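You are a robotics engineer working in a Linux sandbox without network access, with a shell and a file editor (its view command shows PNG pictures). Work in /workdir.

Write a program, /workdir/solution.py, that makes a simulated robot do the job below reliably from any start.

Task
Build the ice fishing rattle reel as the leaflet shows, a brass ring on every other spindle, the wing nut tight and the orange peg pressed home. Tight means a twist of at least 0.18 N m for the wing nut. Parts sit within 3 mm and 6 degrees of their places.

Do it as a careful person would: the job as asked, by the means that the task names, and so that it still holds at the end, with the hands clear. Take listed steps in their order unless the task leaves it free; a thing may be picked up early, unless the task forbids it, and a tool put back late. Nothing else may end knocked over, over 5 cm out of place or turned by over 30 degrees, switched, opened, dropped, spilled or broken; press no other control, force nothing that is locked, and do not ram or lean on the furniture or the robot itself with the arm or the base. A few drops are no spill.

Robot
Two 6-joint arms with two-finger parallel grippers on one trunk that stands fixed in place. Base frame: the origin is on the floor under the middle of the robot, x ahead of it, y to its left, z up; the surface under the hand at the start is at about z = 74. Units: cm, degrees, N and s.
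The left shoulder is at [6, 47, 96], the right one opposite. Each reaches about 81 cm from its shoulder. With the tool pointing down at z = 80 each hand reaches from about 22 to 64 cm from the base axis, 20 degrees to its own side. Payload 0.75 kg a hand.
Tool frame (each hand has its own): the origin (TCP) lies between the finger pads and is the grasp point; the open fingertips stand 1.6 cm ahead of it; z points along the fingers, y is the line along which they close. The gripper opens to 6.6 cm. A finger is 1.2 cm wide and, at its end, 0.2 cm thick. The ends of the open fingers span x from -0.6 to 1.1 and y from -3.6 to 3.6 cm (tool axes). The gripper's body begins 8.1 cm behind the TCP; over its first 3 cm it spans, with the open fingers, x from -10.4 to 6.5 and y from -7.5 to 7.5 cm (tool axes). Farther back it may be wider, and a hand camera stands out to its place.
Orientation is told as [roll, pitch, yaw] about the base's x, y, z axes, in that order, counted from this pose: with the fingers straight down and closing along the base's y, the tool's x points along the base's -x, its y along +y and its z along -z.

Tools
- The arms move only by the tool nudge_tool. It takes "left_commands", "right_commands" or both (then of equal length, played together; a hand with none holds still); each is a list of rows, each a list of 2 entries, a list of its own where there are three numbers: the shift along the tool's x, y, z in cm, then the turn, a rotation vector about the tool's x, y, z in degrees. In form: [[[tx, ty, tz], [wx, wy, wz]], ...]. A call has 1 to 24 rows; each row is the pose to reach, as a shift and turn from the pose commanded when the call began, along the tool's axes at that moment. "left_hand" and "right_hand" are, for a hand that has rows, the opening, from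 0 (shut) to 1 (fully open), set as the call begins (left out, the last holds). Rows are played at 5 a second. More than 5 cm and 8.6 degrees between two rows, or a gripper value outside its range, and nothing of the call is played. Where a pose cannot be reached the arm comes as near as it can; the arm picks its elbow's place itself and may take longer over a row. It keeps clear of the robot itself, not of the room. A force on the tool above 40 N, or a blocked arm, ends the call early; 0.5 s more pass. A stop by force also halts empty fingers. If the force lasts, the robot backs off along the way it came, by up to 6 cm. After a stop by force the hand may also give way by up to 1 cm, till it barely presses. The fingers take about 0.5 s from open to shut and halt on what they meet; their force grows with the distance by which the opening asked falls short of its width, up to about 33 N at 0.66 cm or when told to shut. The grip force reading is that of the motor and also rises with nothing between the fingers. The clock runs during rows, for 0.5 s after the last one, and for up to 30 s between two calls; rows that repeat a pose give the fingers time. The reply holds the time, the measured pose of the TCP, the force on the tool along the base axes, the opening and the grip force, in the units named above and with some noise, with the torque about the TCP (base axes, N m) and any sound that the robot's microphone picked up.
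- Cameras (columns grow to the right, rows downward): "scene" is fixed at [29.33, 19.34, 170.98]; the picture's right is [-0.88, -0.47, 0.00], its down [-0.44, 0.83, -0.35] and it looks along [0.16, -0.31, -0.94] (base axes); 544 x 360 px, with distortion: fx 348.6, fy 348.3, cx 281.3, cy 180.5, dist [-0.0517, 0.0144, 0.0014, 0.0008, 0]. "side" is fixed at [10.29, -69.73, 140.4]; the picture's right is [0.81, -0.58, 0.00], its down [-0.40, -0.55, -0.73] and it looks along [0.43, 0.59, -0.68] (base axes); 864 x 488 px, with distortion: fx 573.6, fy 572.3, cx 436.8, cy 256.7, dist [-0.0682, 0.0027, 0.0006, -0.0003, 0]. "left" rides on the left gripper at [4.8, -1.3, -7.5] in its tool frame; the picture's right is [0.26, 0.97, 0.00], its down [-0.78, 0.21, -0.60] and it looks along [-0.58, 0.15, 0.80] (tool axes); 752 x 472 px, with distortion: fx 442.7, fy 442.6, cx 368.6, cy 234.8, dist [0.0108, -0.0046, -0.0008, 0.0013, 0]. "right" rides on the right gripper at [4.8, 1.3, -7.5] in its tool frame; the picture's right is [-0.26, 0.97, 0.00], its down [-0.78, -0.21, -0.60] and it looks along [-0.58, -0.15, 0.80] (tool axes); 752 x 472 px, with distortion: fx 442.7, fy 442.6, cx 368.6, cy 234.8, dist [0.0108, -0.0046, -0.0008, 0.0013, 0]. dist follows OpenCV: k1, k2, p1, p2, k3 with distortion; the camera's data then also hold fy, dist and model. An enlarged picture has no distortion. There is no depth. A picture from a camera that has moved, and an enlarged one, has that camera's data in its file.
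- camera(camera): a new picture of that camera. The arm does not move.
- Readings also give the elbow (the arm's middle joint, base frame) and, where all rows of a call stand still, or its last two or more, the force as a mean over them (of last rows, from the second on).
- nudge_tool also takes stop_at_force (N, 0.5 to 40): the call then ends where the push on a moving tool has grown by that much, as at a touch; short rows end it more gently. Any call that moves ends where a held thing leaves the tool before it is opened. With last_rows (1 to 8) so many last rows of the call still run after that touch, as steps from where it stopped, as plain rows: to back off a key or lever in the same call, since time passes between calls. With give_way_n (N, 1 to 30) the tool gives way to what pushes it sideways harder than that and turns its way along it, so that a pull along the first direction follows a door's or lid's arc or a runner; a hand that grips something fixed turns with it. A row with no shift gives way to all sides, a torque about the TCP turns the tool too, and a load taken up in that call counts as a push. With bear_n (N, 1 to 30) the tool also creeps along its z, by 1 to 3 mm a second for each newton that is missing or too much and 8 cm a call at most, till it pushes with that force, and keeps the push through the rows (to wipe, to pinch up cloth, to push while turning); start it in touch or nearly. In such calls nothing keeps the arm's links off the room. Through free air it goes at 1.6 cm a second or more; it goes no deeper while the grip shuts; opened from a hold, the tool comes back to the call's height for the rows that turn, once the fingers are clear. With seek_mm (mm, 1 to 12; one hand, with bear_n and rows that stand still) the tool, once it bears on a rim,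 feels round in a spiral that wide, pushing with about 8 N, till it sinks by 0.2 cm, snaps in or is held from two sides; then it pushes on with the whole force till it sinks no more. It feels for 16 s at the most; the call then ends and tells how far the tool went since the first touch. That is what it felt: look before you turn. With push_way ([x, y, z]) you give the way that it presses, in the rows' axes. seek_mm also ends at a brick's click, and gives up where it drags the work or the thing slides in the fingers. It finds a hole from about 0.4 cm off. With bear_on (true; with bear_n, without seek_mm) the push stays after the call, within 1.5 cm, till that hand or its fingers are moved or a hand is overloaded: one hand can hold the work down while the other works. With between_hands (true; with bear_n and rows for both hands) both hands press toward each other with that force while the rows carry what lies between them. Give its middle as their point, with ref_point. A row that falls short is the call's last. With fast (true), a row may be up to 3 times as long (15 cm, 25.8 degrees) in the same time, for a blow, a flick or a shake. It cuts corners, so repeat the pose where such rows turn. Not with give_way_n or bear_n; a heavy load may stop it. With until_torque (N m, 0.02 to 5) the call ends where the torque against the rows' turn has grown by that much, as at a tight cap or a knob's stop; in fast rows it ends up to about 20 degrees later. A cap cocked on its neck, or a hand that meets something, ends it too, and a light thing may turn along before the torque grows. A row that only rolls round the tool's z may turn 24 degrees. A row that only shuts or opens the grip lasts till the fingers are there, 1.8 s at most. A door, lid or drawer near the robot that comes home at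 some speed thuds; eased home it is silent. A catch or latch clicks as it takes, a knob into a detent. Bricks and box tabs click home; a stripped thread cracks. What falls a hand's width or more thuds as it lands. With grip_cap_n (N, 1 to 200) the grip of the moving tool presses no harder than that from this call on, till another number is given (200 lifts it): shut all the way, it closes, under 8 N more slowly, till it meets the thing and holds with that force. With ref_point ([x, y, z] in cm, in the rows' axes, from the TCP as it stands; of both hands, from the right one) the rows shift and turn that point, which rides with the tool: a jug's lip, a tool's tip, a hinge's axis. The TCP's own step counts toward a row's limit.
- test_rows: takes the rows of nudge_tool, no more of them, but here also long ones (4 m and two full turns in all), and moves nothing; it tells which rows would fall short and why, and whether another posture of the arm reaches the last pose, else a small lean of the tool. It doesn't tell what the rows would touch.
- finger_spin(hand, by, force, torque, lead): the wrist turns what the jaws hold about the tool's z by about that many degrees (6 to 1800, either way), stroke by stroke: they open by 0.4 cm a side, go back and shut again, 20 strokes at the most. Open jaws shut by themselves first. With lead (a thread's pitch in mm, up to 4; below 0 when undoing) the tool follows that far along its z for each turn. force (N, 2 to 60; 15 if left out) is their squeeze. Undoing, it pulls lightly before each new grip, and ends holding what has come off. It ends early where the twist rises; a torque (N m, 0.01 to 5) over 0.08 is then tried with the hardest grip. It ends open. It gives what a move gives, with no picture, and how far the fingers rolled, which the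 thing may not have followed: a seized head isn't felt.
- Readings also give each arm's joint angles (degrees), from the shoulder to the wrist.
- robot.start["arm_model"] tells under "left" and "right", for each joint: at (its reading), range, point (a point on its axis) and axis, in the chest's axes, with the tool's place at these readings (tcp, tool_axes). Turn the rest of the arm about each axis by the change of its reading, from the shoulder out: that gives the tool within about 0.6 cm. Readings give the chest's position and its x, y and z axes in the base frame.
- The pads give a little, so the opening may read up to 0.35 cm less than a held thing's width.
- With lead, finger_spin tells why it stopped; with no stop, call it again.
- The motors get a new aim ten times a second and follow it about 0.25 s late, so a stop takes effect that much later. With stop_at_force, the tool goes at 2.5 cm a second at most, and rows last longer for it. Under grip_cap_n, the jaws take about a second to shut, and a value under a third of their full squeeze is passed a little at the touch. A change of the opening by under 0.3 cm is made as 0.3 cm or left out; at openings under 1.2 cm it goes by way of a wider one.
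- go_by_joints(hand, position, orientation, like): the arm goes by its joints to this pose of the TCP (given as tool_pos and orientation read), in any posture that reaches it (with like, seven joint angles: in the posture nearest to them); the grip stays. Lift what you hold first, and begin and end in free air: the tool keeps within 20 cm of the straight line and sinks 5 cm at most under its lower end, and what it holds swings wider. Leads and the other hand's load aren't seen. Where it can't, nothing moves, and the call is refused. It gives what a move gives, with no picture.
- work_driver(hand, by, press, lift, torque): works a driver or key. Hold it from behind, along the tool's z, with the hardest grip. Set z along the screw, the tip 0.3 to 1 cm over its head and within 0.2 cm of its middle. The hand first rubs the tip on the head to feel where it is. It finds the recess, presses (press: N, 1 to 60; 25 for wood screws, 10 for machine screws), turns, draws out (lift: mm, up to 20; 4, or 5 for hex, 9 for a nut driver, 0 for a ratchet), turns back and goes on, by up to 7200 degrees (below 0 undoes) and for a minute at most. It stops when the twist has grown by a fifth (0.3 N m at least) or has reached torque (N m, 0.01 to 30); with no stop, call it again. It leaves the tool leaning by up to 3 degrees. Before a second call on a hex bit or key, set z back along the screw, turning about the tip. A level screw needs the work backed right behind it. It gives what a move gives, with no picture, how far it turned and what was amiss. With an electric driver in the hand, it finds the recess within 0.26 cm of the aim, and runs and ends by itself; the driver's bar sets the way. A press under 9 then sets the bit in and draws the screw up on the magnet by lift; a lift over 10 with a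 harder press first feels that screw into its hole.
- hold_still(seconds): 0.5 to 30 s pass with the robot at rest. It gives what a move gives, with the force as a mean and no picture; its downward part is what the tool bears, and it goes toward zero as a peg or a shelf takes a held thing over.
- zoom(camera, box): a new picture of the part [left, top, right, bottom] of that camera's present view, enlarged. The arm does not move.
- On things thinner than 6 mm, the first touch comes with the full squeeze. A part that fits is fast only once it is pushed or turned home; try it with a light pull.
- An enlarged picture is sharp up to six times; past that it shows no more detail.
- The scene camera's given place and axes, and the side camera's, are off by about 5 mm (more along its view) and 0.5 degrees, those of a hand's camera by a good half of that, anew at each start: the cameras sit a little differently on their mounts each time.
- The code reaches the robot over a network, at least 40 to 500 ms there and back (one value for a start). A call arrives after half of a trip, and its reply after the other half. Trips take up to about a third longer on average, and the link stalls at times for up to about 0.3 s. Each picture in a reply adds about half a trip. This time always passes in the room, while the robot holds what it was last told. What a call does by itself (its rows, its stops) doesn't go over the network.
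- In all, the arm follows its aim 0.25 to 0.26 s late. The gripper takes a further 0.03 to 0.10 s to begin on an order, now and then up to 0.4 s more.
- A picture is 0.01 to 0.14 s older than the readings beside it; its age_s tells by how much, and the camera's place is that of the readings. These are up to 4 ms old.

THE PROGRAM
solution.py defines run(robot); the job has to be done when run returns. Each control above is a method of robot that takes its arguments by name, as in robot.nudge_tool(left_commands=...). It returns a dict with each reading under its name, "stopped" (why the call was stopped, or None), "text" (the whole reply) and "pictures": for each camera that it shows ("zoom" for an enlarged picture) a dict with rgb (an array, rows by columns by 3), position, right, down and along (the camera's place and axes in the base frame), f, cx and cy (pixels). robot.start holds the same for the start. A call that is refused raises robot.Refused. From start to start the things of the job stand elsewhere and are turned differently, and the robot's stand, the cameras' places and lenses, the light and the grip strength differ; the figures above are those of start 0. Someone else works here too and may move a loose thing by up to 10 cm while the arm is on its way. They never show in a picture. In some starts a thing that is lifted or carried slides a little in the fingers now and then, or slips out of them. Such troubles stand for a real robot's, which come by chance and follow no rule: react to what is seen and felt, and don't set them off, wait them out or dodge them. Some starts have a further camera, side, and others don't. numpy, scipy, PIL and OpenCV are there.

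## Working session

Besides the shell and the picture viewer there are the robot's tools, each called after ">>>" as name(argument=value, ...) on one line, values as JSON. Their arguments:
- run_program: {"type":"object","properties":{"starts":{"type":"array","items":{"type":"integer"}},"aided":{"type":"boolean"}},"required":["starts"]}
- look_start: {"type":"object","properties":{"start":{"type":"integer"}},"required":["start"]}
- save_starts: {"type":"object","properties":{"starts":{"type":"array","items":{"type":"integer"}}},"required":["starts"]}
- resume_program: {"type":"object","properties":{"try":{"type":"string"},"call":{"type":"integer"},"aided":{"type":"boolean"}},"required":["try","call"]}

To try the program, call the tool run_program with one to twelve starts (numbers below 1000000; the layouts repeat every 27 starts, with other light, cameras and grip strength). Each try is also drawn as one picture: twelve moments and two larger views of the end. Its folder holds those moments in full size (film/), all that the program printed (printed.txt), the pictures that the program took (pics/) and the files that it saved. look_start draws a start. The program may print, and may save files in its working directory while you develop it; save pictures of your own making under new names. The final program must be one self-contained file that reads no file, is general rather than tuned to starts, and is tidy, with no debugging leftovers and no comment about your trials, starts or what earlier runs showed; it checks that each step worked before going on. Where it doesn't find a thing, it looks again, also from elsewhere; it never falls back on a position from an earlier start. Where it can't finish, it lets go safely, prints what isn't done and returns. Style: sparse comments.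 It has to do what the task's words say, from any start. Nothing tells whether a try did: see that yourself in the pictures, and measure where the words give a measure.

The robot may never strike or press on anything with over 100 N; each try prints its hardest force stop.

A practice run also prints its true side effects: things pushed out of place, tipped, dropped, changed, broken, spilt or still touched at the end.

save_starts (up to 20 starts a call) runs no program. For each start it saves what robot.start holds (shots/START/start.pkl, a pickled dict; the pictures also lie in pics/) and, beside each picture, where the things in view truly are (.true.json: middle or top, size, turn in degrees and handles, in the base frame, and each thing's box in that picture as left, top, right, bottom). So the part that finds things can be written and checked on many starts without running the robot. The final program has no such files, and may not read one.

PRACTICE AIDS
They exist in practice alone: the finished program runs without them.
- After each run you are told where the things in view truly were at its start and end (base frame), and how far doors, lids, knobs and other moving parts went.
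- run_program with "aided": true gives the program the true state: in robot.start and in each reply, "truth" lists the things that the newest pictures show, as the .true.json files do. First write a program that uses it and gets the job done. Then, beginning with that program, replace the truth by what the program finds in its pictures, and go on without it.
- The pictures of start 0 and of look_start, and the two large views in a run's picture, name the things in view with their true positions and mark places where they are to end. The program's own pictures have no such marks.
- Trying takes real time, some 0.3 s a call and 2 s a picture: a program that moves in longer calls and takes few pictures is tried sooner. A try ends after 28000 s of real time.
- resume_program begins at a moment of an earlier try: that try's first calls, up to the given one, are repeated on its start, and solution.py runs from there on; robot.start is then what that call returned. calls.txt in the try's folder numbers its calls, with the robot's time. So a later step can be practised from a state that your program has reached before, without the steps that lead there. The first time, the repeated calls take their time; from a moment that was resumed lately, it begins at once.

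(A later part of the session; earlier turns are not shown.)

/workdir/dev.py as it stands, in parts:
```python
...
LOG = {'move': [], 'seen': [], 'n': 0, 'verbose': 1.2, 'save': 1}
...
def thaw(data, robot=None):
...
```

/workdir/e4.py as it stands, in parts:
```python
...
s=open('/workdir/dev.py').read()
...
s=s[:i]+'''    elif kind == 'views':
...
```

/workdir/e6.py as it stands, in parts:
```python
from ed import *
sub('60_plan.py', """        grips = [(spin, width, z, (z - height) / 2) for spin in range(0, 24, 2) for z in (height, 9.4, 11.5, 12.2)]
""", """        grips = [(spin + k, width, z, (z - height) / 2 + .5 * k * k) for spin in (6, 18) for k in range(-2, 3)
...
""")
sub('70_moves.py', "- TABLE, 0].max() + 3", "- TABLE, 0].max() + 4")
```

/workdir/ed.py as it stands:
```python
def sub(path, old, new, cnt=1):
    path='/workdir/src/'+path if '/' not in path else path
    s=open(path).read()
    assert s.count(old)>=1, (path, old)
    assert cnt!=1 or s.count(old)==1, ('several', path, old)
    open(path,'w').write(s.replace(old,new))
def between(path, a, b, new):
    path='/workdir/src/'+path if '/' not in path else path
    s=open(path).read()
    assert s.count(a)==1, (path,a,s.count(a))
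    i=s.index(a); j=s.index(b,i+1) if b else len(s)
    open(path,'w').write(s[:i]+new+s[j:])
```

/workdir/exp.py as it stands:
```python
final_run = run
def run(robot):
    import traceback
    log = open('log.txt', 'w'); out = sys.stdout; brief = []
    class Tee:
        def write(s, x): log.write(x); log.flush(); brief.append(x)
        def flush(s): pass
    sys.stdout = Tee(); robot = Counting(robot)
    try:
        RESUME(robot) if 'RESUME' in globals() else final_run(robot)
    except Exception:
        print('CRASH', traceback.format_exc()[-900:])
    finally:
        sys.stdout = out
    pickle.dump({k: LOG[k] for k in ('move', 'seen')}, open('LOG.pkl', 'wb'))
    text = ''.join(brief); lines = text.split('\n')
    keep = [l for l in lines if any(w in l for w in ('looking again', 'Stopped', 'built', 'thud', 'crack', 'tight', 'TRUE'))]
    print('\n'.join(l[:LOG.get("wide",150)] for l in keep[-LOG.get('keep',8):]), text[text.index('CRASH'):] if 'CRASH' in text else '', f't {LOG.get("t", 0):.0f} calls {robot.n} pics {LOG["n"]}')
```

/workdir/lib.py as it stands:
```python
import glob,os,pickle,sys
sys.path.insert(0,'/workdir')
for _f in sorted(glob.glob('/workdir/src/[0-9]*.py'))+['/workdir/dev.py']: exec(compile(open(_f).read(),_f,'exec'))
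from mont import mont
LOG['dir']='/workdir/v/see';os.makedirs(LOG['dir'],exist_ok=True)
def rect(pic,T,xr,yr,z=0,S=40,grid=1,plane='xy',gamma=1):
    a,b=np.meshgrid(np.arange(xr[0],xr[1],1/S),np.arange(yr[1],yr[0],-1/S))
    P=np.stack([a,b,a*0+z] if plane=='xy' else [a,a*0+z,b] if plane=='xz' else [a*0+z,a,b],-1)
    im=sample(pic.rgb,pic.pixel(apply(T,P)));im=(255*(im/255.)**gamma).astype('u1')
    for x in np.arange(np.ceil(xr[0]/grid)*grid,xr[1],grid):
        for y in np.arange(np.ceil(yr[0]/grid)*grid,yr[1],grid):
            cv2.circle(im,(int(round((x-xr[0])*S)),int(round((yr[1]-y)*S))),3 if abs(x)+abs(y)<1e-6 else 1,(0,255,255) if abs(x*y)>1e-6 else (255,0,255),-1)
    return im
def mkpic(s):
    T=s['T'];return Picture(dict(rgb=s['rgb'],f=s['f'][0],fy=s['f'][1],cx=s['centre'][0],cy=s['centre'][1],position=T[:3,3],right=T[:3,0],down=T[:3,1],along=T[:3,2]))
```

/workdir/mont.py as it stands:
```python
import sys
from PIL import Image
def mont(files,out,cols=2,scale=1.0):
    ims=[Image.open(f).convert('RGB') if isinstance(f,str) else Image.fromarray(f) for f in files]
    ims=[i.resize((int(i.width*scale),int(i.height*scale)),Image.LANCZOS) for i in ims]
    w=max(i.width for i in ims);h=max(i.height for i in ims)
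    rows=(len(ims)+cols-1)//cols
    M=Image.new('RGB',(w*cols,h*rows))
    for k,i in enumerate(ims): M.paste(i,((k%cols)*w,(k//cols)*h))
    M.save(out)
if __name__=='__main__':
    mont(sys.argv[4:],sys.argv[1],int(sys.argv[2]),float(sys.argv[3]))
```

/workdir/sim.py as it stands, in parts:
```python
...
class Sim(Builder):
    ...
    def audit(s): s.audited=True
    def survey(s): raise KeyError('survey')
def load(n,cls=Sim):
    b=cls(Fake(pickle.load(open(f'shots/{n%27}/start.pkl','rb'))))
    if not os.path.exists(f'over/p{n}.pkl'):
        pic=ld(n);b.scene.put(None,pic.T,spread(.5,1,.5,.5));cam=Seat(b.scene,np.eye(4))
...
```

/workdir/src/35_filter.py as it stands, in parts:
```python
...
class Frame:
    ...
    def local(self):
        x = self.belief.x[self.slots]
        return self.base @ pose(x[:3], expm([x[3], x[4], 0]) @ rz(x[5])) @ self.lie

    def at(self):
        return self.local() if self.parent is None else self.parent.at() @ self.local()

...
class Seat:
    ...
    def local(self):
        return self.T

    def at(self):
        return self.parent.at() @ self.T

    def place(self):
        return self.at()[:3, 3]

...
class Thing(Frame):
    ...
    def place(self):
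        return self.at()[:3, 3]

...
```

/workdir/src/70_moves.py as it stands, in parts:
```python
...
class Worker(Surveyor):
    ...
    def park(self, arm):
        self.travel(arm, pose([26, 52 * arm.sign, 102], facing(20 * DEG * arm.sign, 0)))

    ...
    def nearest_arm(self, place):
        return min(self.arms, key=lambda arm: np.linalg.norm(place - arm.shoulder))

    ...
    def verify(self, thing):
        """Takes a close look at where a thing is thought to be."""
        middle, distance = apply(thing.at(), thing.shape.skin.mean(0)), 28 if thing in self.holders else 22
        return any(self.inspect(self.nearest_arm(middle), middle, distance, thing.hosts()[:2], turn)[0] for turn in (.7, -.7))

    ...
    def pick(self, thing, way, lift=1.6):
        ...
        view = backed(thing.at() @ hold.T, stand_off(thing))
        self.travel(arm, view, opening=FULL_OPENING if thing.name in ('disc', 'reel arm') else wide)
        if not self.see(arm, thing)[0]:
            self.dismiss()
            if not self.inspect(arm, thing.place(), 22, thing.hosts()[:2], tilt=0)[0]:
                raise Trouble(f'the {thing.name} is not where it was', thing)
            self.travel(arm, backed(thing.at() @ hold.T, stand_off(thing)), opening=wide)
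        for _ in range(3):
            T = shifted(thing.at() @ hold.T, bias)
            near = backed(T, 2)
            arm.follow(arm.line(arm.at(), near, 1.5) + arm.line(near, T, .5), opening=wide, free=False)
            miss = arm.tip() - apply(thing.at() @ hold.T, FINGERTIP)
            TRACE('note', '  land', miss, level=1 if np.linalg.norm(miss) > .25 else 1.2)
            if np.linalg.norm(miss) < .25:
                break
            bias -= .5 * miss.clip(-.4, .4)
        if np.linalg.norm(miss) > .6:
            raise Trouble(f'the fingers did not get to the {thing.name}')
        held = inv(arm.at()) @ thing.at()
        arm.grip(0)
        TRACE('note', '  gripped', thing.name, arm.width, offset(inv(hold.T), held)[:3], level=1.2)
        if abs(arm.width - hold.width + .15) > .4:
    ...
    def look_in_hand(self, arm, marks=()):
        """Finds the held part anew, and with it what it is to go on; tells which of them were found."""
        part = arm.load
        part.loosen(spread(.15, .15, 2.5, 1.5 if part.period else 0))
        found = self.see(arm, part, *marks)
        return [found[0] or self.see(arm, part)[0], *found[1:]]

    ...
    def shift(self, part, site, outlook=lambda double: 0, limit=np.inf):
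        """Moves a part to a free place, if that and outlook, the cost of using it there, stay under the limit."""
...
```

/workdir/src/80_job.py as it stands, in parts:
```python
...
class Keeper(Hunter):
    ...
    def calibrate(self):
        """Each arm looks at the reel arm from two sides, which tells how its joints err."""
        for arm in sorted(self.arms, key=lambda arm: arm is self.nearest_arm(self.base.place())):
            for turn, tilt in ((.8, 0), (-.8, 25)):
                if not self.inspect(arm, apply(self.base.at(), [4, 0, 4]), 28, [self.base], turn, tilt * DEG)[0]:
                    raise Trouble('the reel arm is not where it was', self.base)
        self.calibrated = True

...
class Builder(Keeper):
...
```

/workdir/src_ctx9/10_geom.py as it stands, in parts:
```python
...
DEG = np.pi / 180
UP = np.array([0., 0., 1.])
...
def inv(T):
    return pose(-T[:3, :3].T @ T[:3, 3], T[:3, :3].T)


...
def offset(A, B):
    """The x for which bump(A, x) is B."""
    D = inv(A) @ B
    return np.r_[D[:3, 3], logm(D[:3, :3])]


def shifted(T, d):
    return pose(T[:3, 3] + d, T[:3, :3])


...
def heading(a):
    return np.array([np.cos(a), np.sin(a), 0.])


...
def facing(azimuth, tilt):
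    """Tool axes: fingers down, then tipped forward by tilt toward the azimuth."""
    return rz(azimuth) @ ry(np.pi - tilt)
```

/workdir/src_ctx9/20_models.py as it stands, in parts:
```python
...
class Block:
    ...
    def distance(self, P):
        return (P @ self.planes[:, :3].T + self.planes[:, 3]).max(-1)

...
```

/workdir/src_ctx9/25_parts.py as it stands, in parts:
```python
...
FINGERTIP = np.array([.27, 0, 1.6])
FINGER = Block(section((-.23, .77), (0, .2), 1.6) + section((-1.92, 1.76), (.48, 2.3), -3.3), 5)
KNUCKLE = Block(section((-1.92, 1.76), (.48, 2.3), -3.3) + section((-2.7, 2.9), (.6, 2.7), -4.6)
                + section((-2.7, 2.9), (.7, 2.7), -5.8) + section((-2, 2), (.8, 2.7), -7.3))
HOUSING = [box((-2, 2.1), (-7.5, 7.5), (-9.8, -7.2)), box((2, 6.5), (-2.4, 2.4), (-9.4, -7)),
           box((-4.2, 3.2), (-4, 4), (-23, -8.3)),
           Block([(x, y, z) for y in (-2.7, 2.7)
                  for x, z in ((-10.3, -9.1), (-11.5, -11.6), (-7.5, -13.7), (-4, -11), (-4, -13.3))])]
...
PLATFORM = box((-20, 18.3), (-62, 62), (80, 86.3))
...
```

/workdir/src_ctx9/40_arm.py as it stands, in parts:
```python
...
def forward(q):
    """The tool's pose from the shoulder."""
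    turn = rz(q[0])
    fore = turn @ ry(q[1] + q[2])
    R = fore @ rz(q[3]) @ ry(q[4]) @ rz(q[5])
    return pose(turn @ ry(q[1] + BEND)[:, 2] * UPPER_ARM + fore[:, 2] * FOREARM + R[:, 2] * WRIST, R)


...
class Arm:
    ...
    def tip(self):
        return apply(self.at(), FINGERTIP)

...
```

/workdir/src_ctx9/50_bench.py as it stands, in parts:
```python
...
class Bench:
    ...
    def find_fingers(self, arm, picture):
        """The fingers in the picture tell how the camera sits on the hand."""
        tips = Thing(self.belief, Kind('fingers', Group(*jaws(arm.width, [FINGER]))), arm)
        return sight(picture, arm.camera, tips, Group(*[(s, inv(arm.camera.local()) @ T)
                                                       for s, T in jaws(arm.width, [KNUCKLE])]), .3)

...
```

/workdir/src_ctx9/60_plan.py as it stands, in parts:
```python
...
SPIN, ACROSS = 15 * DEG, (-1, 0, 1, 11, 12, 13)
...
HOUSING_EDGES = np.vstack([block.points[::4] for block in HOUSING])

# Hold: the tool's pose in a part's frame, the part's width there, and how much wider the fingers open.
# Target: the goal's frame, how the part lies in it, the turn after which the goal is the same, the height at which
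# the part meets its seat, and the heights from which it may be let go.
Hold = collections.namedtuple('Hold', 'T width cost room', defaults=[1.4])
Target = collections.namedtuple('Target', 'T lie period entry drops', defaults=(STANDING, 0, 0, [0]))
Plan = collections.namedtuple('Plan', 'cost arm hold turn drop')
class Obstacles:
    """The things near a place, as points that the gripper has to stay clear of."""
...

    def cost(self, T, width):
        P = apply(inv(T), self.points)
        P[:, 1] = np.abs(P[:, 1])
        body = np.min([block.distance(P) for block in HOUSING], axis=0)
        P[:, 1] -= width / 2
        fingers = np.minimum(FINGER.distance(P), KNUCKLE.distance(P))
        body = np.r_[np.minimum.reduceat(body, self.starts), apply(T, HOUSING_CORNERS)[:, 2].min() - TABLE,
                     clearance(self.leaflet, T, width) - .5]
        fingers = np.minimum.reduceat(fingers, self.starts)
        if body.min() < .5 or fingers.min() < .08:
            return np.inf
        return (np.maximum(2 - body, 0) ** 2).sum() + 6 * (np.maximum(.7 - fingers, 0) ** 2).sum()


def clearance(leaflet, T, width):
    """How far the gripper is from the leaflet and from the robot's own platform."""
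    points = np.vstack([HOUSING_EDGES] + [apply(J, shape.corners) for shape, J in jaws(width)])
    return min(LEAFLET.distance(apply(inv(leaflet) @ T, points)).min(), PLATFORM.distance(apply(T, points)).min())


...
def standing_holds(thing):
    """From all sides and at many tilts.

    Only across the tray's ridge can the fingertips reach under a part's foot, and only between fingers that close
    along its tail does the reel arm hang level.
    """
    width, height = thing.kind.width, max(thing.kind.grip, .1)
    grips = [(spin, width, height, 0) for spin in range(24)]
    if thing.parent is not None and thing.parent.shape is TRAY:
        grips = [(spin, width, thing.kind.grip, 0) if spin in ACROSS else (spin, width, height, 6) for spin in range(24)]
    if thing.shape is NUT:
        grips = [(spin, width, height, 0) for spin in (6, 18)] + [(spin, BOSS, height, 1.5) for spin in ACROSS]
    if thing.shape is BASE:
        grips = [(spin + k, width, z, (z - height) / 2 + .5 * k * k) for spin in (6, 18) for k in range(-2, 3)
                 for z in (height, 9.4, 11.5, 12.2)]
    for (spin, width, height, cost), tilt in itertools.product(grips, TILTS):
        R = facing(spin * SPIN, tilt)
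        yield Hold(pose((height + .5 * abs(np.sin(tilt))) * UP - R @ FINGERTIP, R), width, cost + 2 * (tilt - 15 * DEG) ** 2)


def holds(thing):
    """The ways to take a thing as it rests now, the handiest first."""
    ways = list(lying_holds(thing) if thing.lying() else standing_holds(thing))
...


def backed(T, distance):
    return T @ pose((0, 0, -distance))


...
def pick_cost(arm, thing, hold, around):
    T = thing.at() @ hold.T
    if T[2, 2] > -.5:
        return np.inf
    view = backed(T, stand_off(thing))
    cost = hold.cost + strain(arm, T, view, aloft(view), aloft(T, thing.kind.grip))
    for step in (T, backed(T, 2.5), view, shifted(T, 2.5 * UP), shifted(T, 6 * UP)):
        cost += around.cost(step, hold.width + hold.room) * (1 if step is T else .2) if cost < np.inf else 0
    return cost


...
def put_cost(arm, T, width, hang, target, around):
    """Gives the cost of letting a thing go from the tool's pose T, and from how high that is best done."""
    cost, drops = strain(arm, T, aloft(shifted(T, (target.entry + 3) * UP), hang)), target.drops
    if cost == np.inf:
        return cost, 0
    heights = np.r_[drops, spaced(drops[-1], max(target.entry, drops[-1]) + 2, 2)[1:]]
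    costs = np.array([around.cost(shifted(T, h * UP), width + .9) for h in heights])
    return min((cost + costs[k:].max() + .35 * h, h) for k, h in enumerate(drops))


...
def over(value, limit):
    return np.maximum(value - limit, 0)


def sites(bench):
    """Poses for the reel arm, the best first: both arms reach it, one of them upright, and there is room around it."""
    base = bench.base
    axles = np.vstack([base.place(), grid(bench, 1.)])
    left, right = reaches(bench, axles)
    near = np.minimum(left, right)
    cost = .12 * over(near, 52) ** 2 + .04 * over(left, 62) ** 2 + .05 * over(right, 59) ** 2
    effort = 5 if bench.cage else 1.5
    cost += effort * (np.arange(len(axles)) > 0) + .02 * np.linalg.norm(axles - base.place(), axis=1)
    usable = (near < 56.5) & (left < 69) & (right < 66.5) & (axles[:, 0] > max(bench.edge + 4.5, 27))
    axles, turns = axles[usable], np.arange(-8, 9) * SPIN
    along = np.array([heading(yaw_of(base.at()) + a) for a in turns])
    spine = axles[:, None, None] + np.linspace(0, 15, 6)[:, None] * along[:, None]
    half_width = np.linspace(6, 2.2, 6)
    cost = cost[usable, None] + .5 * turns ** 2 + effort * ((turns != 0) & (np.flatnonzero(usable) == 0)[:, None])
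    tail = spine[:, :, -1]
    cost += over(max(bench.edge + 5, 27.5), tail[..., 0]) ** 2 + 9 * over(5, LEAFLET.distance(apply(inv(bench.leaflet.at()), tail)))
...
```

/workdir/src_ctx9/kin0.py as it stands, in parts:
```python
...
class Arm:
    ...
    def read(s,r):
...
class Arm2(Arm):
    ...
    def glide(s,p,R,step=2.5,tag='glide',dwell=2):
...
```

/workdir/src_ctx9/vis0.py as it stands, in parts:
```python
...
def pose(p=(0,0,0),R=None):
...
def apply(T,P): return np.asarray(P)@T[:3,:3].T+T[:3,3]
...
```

```bash
cd /workdir; sed -n '/== call 139/,/== call 228/p' runs/050_start315/log.txt | cut -c1-130 | head -64; sed -n '146,150p' runs/050_start315/calls.txt | cut -c1-400
```

```text
== call 139 t 311 pic 30 mount spindle
MOUNT spindle (55,-13) r tilt 28 w 1.4+1.4 hc 0.1 drop 0 cost 2.9
  land [-0.08 -0.06  0.02]
  gripped spindle 1.25 [ 0.06 -0.08 -0.02]
  doubt spindle 0.051 [np.False_, np.True_]
  doubt far 0.058
  lower 1.40 [-0.27  0.36  0.39]
  lower 2.60 [-0.07  0.04 -0.26]
  lower 1.40 [-0.05  0.16  0.54]
  lower 2.60 [-0.1  -0.03 -0.2 ]
  lower 1.40 [-0.07  0.06  0.55]
  lower 0.05 [-0.04  0.2   0.62]
  enter spindle 0 0.62
    feel [0.59 0.39 0.89]
    feel [ 0.11 -0.04  0.67]
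    feel [-0.13 -0.24  0.6 ]
    feel [ 0.12 -0.01  0.69]
    feel [0.53 0.4  0.85]
  lower 2.50 [-0.17 -0.09 -0.33]
  doubt spindle 0.663 [np.False_, True]
  doubt far 0.066
  lower 1.40 [0.1  0.29 0.4 ]
  lower 2.60 [0.01 0.08 0.04]
  lower 1.40 [-0.1   0.34  0.35]
  lower 2.60 [ 0.04 -0.03 -0.23]
  lower 1.40 [-0.06  0.11  0.45]
  lower 0.05 [-0.08  0.53  1.68]
  enter spindle 1 1.68
    feel [ 0.38 -0.03  1.88]
    feel [-0.18 -0.48  1.66]
    feel [-0.09 -0.27  0.51]
    feel [0.21 0.03 0.67]
    feel [0.67 0.57 0.82]
  lower 2.50 [-0.16 -0.15 -0.42]
  doubt spindle 0.651 [np.False_, True]
  doubt far 0.065
  lower 1.40 [0.11 0.33 0.32]
  lower 2.60 [ 0.02 -0.07 -0.07]
  lower 1.40 [-0.1   0.14  0.42]
  lower 0.05 [-0.38  0.26  0.5 ]
  enter spindle 2 0.5
    feel [0.74 0.08 0.77]
    feel [0.18 0.44 0.5 ]
    feel [-0.25  0.15  0.52]
    feel [0.09 0.3  0.53]
    feel [0.56 0.37 0.57]
  lower 2.50 [ 0.06 -0.26 -0.44]
  doubt spindle 0.671 [np.False_, True]
  doubt far 0.119
  lower 1.40 [-0.27  0.42  0.7 ]
  lower 2.60 [-0.16 -0.12 -0.26]
  lower 1.40 [-0.13  0.15  0.91]
  lower 2.60 [-0.21 -0.08 -0.28]
  lower 1.40 [-0.16  0.03  0.9 ]
  lower 0.05 [-0.05  0.67  2.31]
  enter spindle 3 2.31
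    feel [-0.04 -0.19  2.2 ]
    feel [-0.04 -0.26  2.22]
    feel [-0.6  -0.63  2.36]
    feel [-0.26 -0.38  2.14]
    feel [ 0.08 -0.23  2.22]
  lower 2.50 [-0.23 -0.1  -0.08]
the spindle did not go on; looking again
== call 204 t 422 pic 39 survey
146 329.2 s nudge_tool
147 329.3 s zoom
148 333.3 s nudge_tool
149 333.4 s zoom
150 336.1 s nudge_tool
```

```bash
cd /workdir; d=runs/050_start315; ls $d/film | head -20; python mont.py v/a.jpg 3 0.62 $d/see03{1,2,3,4,5,8}.jpg
```

```text
00_0s.png
01_56s.png
02_100s.png
03_132s.png
04_197s.png
05_276s.png
06_387s.png
07_526s.png
08_721s.png
09_843s.png
10_986s.png
11_1108s.png
```

View /workdir/v/a.jpg

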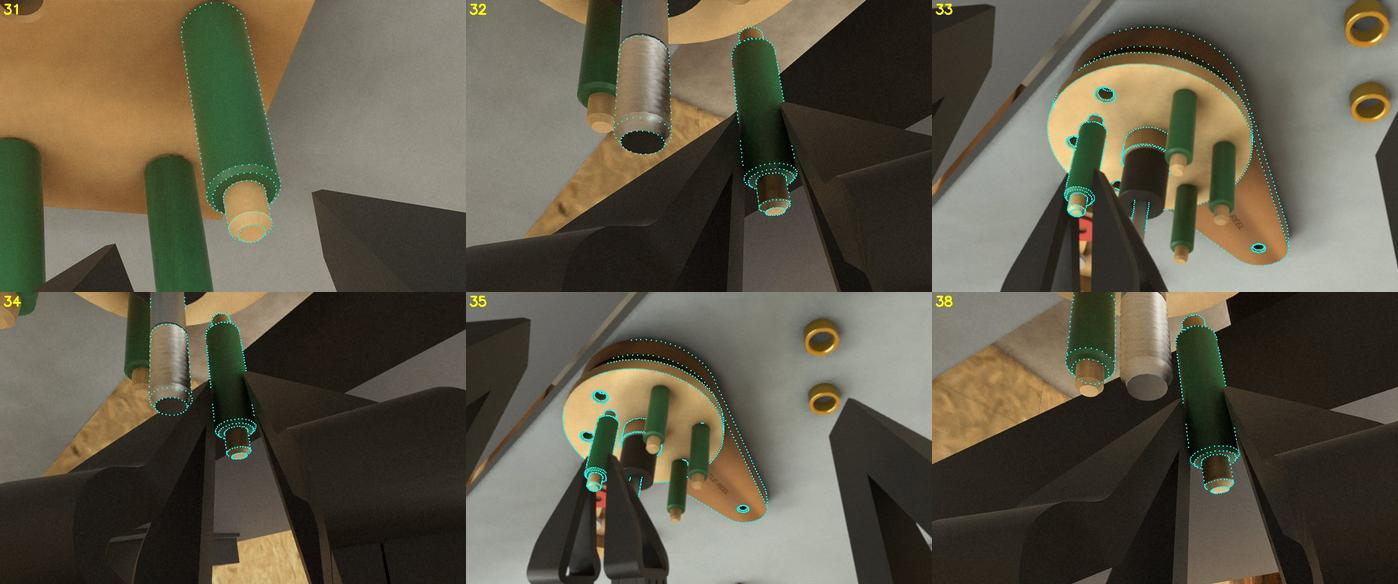

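```bash
cd /workdir; cat > m8.py <<'E'
from lib import *
rows=[]
for f in sorted(glob.glob('runs/04[4-9]*/LOG.pkl')+glob.glob('runs/05*/LOG.pkl')):
    for m in pickle.load(open(f,'rb'))['move']:
        sh=np.array([6,47 if m['side']=='left' else -47,96.])
        G=shifted(forward(m['goal']),sh);Q=shifted(forward(m['q']),sh)
        P=apply(G,HOUSING_EDGES);d=PLATFORM.distance(P);k=d.argmin()
        if d[k]<4.5: rows.append((f[5:17],m['t'],d[k],PLATFORM.distance(apply(Q,HOUSING_EDGES)).min(),P[k],HOUSING_EDGES[k],(Q-G)[:3,3],m['free']))
print(len(rows))
for r in sorted(rows,key=lambda r:r[2])[:60:1]:
    print(r[0],r[1],'%.1f %.1f'%r[2:4],r[4].round(1),r[5].round(0),r[6].round(1),r[7])
E
python m8.py
```

```text
559
044_start303 535.9 0.9 0.9 [ 19.2 -21.7  83.9] [-2.  8. -7.] [ 0.  -0.1  0.1] False
044_start303 538.9 0.9 0.8 [ 19.2 -21.8  85.5] [-2.  8. -7.] [-0.1  0.1 -0. ] False
050_start317 489.5 0.9 1.1 [18.6 13.9 87.2] [ 2.  7. -7.] [ 0.1 -0.   0.1] False
044_start304 570.8 1.2 1.2 [19.5 -0.2 86.9] [ 2.  8. -7.] [-0.  -0.2  0.2] True
050_start322 910.4 1.3 1.3 [19.6  3.5 82.1] [-11.  -3. -12.] [-0.   0.1  0.1] True
050_start322 914.5 1.3 1.5 [19.6  3.5 79. ] [-11.  -3. -12.] [ 0.2 -0.   0.4] False
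050_start317 699.3 1.3 1.4 [19.6 -7.  87.6] [ -4.  -4. -21.] [-0.  -0.   0.1] False
050_start322 912.6 1.4 1.5 [19.7  3.5 80.4] [-11.  -3. -12.] [0.1 0.  0. ] True
044_start307 408.4 1.4 1.5 [ 19.7 -20.1  82.8] [-2.  8. -7.] [ 0.  -0.2  0. ] False
044_start307 411.5 1.4 1.3 [ 19.7 -20.2  84.4] [-2.  8. -7.] [-0.1 -0.1 -0.1] False
044_start300 837.6 1.4 1.6 [19.7 -7.6 84.7] [-2. -8. -7.] [ 0.1 -0.   0.1] False
050_start317 834.6 1.5 1.4 [18.5 13.9 87.8] [ 2.  7. -7.] [ 0.  -0.1 -0.1] False
044_start300 865.6 1.5 1.6 [ 19.8 -10.   83.9] [-2. -8. -7.] [ 0.2 -0.   0.1] False
049_start400 106.2 1.5 1.7 [ 19.8 -18.   87.8] [-11.  -3. -10.] [0.2 0.1 0.1] False
049_start402 797.9 1.5 1.6 [19.1  3.5 87.8] [ 2. -8. -7.] [-0.   0.1  0.1] False
050_start319 100.9 1.5 1.4 [19.8 -7.2 85.7] [ 2.  8. -9.] [-0.1 -0.  -0. ] True
044_start300 862.9 1.6 1.7 [ 19.9 -10.1  84.1] [-2. -8. -7.] [ 0.1 -0.   0.3] False
049_start402 953.6 1.6 1.6 [18.7  2.1 87.9] [-2. -8. -7.] [0.1 0.1 0.1] False
048_start309 501.9 1.6 1.4 [17.9  6.8 87.9] [ 6.  2. -7.] [-0.  -0.1 -0.2] False
044_start302 384.1 1.6 1.5 [19.6  1.2 87.9] [ 6.  2. -9.] [-0.1 -0.  -0. ] False
050_start325 447.8 1.6 1.6 [19.9 19.8 83. ] [-2. -8. -7.] [0.  0.1 0.1] False
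044_start300 868.9 1.6 1.5 [ 19.9 -10.2  85.6] [-2. -8. -7.] [-0.1  0.3 -0.6] False
044_start300 840.9 1.6 1.7 [19.9 -7.6 86.3] [-2. -8. -7.] [ 0.2 -0.  -0.1] False
044_start300 835.4 1.6 1.8 [19.9 -7.5 84.7] [-2. -8. -7.] [0.3 0.1 0.1] False
044_start304 573.7 1.6 1.7 [19.9  0.2 83.3] [ 2.  8. -9.] [ 0.1 -0.1  0.2] False
044_start306 411.6 1.6 1.6 [17.7 -8.4 87.9] [ 2.  7. -7.] [ 0.1 -0.2 -0. ] False
050_start325 450.7 1.6 1.6 [19.9 19.8 84.6] [-2. -8. -7.] [-0.  0.  0.] False
050_start317 743.9 1.6 1.7 [19.9 26.1 87.4] [ 2.  8. -7.] [ 0.1 -0.   0. ] False
048_start313 170.6 1.6 1.6 [19.9 -3.5 85.6] [-2. -8. -7.] [-0.   0.1 -0.2] False
049_start402 1035.7 1.6 1.6 [19.5 -1.2 87.9] [ 2. -8. -7.] [ 0. -0. -0.] False
048_start313 169.0 1.7 1.7 [20.  -3.5 86.9] [-2. -8. -7.] [ 0.   0.1 -0.2] False
044_start304 577.0 1.7 1.6 [20.   0.2 85. ] [ 2.  8. -9.] [-0.1  0.1 -0.2] False
048_start309 538.5 1.7 1.7 [18.1 -3.1 88. ] [ 2.  7. -7.] [-0.  0.  0.] False
049_start400 103.2 1.7 1.5 [20.  -7.1 85.9] [-2. -8. -9.] [-0.2 -0.1 -0.1] True
050_start325 579.6 1.7 1.7 [ 20.  -16.6  86.3] [-2.  8. -8.] [-0.  -0.1 -0.1] False
050_start325 576.3 1.8 1.7 [ 20.1 -16.5  84.7] [-2.  8. -8.] [-0.1 -0.2 -0.1] False
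050_start317 346.9 1.8 1.6 [20.1  7.7 85.5] [-2.  8. -7.] [-0.1  0.1  0.1] False
048_start309 115.6 1.8 1.7 [19.9  4.8 88.1] [ 2.  8. -7.] [-0.2 -0.3 -0.1] False
044_start302 162.8 1.8 1.8 [20.1  4.8 88. ] [  3.   4. -13.] [ 0. -0. -0.] False
050_start317 345.1 1.8 1.5 [20.1  7.7 86.9] [-2.  8. -7.] [-0.2  0.1  0.1] False
048_start311 423.3 1.8 1.8 [20.1 -8.5 87.3] [ -2.   8. -10.] [0.1 0.  0.1] False
048_start311 419.8 1.8 1.8 [20.1 -8.5 85.7] [ -2.   8. -10.] [-0.1 -0.1  0. ] False
050_start316 758.2 1.8 1.8 [20.1 -9.9 86.6] [ 2.  8. -7.] [-0.  -0.1 -0.1] False
050_start317 742.0 1.8 1.8 [20.1 26.4 87.7] [ 1.  8. -7.] [ 0.  -0.   0.1] True
050_start317 578.4 1.8 1.8 [20.   5.8 88.1] [ 2.  4. -7.] [ 0.  -0.1 -0.1] False
050_start319 104.4 1.8 2.0 [20.1 -9.8 81.4] [ 2.  8. -9.] [ 0.1  0.1 -0.1] False
050_start316 754.8 1.8 1.8 [20.1 -9.8 85.1] [ 2.  8. -7.] [-0.   0.  -0.1] False
048_start312 360.1 1.9 1.9 [20.2 -2.  87.5] [ 2. -8. -9.] [0.1 0.  0.1] True
050_start321 101.2 1.9 1.8 [20.2  1.9 84.7] [ 6. -2. -7.] [-0.1  0.3 -0.3] False
044_start302 382.1 1.9 1.9 [19.9  1.7 88.2] [ 6.  2. -8.] [-0.1 -0.1  0. ] True
050_start321 98.3 1.9 1.8 [20.2  1.7 83.2] [ 6. -2. -7.] [-0.   0.2 -0.1] False
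048_start311 570.8 1.9 2.0 [ 20.2 -22.5  83.5] [ 2. -8. -7.] [ 0.1  0.1 -0. ] False
050_start319 107.7 1.9 1.8 [20.2 -9.8 83. ] [ 2.  8. -9.] [-0.1  0.  -0.3] False
050_start325 606.1 1.9 2.0 [ 20.2 -21.7  83.3] [-2.  8. -7.] [ 0.  -0.2 -0.1] False
048_start311 416.4 1.9 2.0 [20.2 -8.8 88.1] [-2.  8. -7.] [0.  0.1 0.1] True
049_start400 109.1 2.0 2.0 [ 20.3 -10.2  83.1] [-2. -8. -9.] [ 0.   0.1 -0.2] False
044_start304 609.2 2.0 1.9 [20.3 20.4 84.9] [ 6.  2. -7.] [-0.1 -0.  -0.1] False
048_start309 220.9 2.0 2.0 [20.3 -2.7 87.8] [ 2. -8. -7.] [ 0.   0.1 -0.1] False
050_start325 609.5 2.0 2.1 [ 20.3 -21.8  84.9] [-2.  8. -7.] [ 0.1 -0.  -0. ] False
048_start311 574.4 2.0 2.0 [ 20.3 -22.4  85. ] [ 2. -8. -7.] [-0.  -0.  -0.1] False
```

```bash
cd /workdir; cat > m9.py <<'E'
from lib import *
d='runs/050_start315/'
_,_,b=thaw(open(d+'ck_204.pkl','rb').read())
_,_,b0=thaw(open(d+'ck_139.pkl','rb').read())
print(b0.base.place(),b.base.place())
arm=b.arms[1]
for m in pickle.load(open(d+'LOG.pkl','rb'))['move']:
    if 325<m['t']<352 and m['side']=='right':
        T=arm.at(m['q']);G=arm.at(m['goal'])
        print(m['t'],'tip in tool',apply(inv(T)@b0.base.at(),[0,0,13]),'goal',apply(inv(G)@b0.base.at(),[0,0,13]),'short',(m['goal']-m['q'])/DEG, m['q']/DEG)
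E
python m9.py; python mont.py v/a.jpg 1 1.6 runs/050_start315/film/06_387s.png
```

```text
[26.87  6.63 74.01] [25.8   4.41 73.84]
329.2 tip in tool [ 2.58 -1.19 -3.01] goal [ 2.55 -1.15 -2.91] short [-0.08  0.02 -0.18  0.01  0.13  0.19] [ 63.61  48.87  56.46  28.52  73.17 -93.07]
336.1 tip in tool [ 2.18 -1.12 -4.16] goal [ 1.72 -1.22 -4.3 ] short [-0.15  0.17  0.19 -0.68  0.03  0.54] [ 63.62  49.14  58.55  29.77  70.01 -95.77]
337.3 tip in tool [ 2.21 -1.2  -3.51] goal [ 2.29 -1.2  -3.24] short [-0.02 -0.29 -0.02 -0.21  0.17  0.31] [ 63.48  48.68  58.12  29.03  71.22 -94.73]
338.5 tip in tool [ 2.04 -1.15 -3.88] goal [ 1.57 -1.28 -4.22] short [-0.15  0.31  0.36 -0.31 -0.21  0.3 ] [ 63.45  48.81  58.76  29.44  70.17 -95.77]
339.7 tip in tool [ 2.23 -1.26 -3.45] goal [ 2.29 -1.2  -3.24] short [-0.01 -0.13 -0.19 -0.2   0.13  0.24] [ 63.47  48.53  58.3   29.02  71.26 -94.65]
341.1 tip in tool [ 2.   -1.26 -3.85] goal [ 1.53 -1.33 -4.2 ] short [-0.13  0.48  0.01 -0.45 -0.02  0.34] [ 63.38  48.52  59.34  29.59  69.91 -95.91]
343.3 tip in tool [ 1.42 -1.21 -5.  ] goal [ 0.84 -1.43 -5.36] short [-0.18  0.33  0.37 -0.57  0.06  0.67] [ 63.38  49.58  59.93  30.07  68.23 -97.29]
344.9 tip in tool [ 1.43 -2.06 -4.65] goal [ 0.62 -2.29 -5.22] short [-0.36  0.61  0.49 -0.27 -0.08 -0.13] [ 63.39  47.31  63.69  30.16  66.82 -97.66]
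346.5 tip in tool [ 1.4  -1.43 -4.93] goal [ 0.26 -1.54 -5.05] short [-0.78  0.45  0.21 -0.73  0.33  0.66] [ 63.31  49.04  60.92  30.29  67.92 -98.08]
348.0 tip in tool [ 1.4  -1.09 -5.02] goal [ 0.92 -1.14 -5.4 ] short [-0.12  0.56 -0.1  -0.55  0.07  0.04] [ 63.38  50.05  59.05  29.92  68.76 -96.26]
349.6 tip in tool [ 1.41 -1.54 -4.88] goal [ 1.28 -1.89 -5.58] short [ 0.32  0.54  0.19 -0.37  0.36  0.41] [ 63.45  48.46  61.89  30.06  66.92 -97.01]
351.2 tip in tool [ 1.4  -2.02 -4.67] goal [ 0.62 -2.29 -5.22] short [-0.36  0.51  0.62 -0.16 -0.09 -0.01] [ 63.39  47.41  63.55  30.05  66.84 -97.79]
```

View /workdir/v/a.jpg

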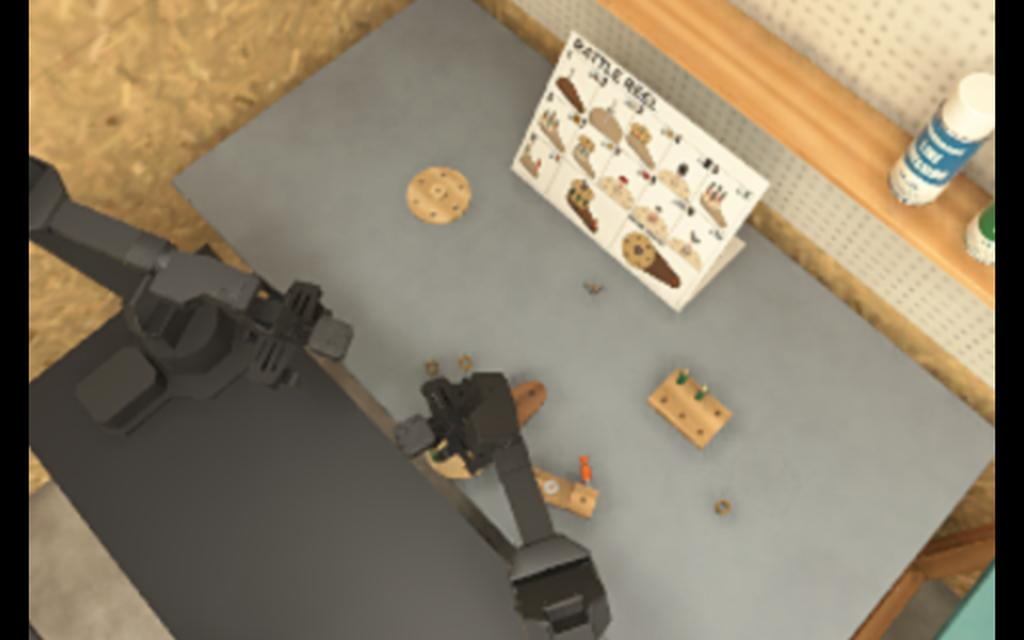

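```bash
cd /workdir; cat > e7.py <<'E'
from ed import *
between('60_plan.py','    def cost(self, T, width):','        body = np.r_[np.minimum.reduceat','''    def cost(self, T, *widths):
        P = apply(inv(T), self.points)
        P[:, 1] = np.abs(P[:, 1])
        body = np.min([block.distance(P) for block in HOUSING], axis=0)
        fingers = np.min([block.distance(P - [0, w / 2, 0]) for w in widths for block in (FINGER, KNUCKLE)], axis=0)
''')
sub('60_plan.py','clearance(self.leaflet, T, width) - .5]','clearance(self.leaflet, T, max(widths)) - .5]')
sub('60_plan.py','''    for step in (T, backed(T, 2.5), view, shifted(T, 2.5 * UP), shifted(T, 6 * UP)):
        cost += around.cost(step, hold.width + hold.room) * (1 if step is T else .2) if cost < np.inf else 0
''','''    for step in (T, backed(T, 2.5), view, shifted(T, 2.5 * UP), shifted(T, 6 * UP)):
        cost += around.cost(step, hold.width, hold.width + hold.room) * (1 if step is T else .2) if cost < np.inf else 0
''')
sub('60_plan.py','around.cost(shifted(T, h * UP), width + .9)','around.cost(shifted(T, h * UP), width, width + .9)')
sub('60_plan.py','''# Hold: the tool's pose in a part's frame, the part's width there, and how much wider the fingers open.
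''','''# Hold: the tool's pose in a part's frame, the part's width there, how much wider the fingers open, and how much deeper
# they aim so as to be sure to touch what a thin part lies on.
''')
sub('60_plan.py',"'T width cost room', defaults=[1.4])","'T width cost room sink', defaults=(1.4, 0))")
sub('60_plan.py','''        R = facing(spin * SPIN, tilt)
        yield Hold(pose((height + .5 * abs(np.sin(tilt))) * UP - R @ FINGERTIP, R), width, cost + 2 * (tilt - 15 * DEG) ** 2)
''','''        R, thin = facing(spin * SPIN, tilt), thing.kind.grip < 0 < height
        corner = thin * .5 * np.cos(tilt) * np.clip(tilt / (30 * DEG), -1, 1) * heading(spin * SPIN)
        yield Hold(pose(corner + (height + .5 * abs(np.sin(tilt))) * UP - R @ FINGERTIP, R), width,
                   cost + 2 * (tilt - 15 * DEG) ** 2 + 2 * thin * tilt ** 2, sink=.3 * thin)
''')
sub('70_moves.py','''            T = shifted(thing.at() @ hold.T, bias)
''','''            T = shifted(thing.at() @ hold.T, bias - hold.sink * UP)
''')
sub('70_moves.py','''            miss = arm.tip() - apply(thing.at() @ hold.T, FINGERTIP)
''','''            miss = arm.tip() - apply(thing.at() @ hold.T, FINGERTIP)
            miss[2] += np.clip(-miss[2], 0, hold.sink)
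''')
sub('60_plan.py','''    effort = 5 if bench.cage else 1.5
''','''    cost += .1 * over(31, axles[:, 0]) ** 2
    effort = 5 if bench.cage else 1.5
''')
sub('/workdir/sim.py',"    def survey(s): raise KeyError('survey')","    def survey(s):\n        s.costs.append('TROUBLE');s.surveyed=True\n        if s.costs.count('TROUBLE')>2: raise KeyError\n    def verify(s,t): return True")
E
PYTHONPATH=/workdir python e7.py; cat > exp_thin.py <<'E'
def RESUME(robot):
    b=Builder(robot)
    for arm in b.arms: b.find_fingers(arm,arm.first);b.park(arm)
    b.survey();b.calibrate();LOG['keep']=40
    rng=np.random.default_rng(int(abs(b.arms[0].first.T[0,3])*1e5))
    for k in range(14):
        part=b.parts[['washer','collar'][k%2]][0]
        try:
            if not b.surveyed: b.survey()
            around=Obstacles(b,part.place(),[part]);want=rng.choice([0,10,20,28,35,41,-20,-30,-40])
            ways=[(pick_cost(a,part,h,around)+.2*abs(np.arccos(-h.T[2,2])/DEG-abs(want))+3*rng.random(),a,h) for h in holds(part) if h.sink and h.room>1 for a in [b.nearest_arm(part.place())]]
            c,arm,hold=min(ways,key=lambda w:w[0]);on=part.parent is not None
            b.pick(part,Plan(0,arm,hold,0,0));w=arm.width
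            arm.glide(shifted(arm.at(),4*UP));ok=b.look_in_hand(arm)
            x=offset(inv(hold.T),part.local())
            print('TRUE',part.name[:3],'tray' if on else 'bench','tilt %.0f'%(np.arccos(-hold.T[2,2])/DEG),w,ok[0],x[:3],(x[3:5]/DEG).round(0))
            b.shift(part,b.base.at())
        except Trouble as t:
            print('TRUE fail',t,'tilt %.0f'%(np.arccos(-hold.T[2,2])/DEG),arm.width);b.surveyed=False;b.suspect=t.suspect
E
cat exp_thin.py exp_full.py > exp.py; ./mk.sh
```

```text
ok
```

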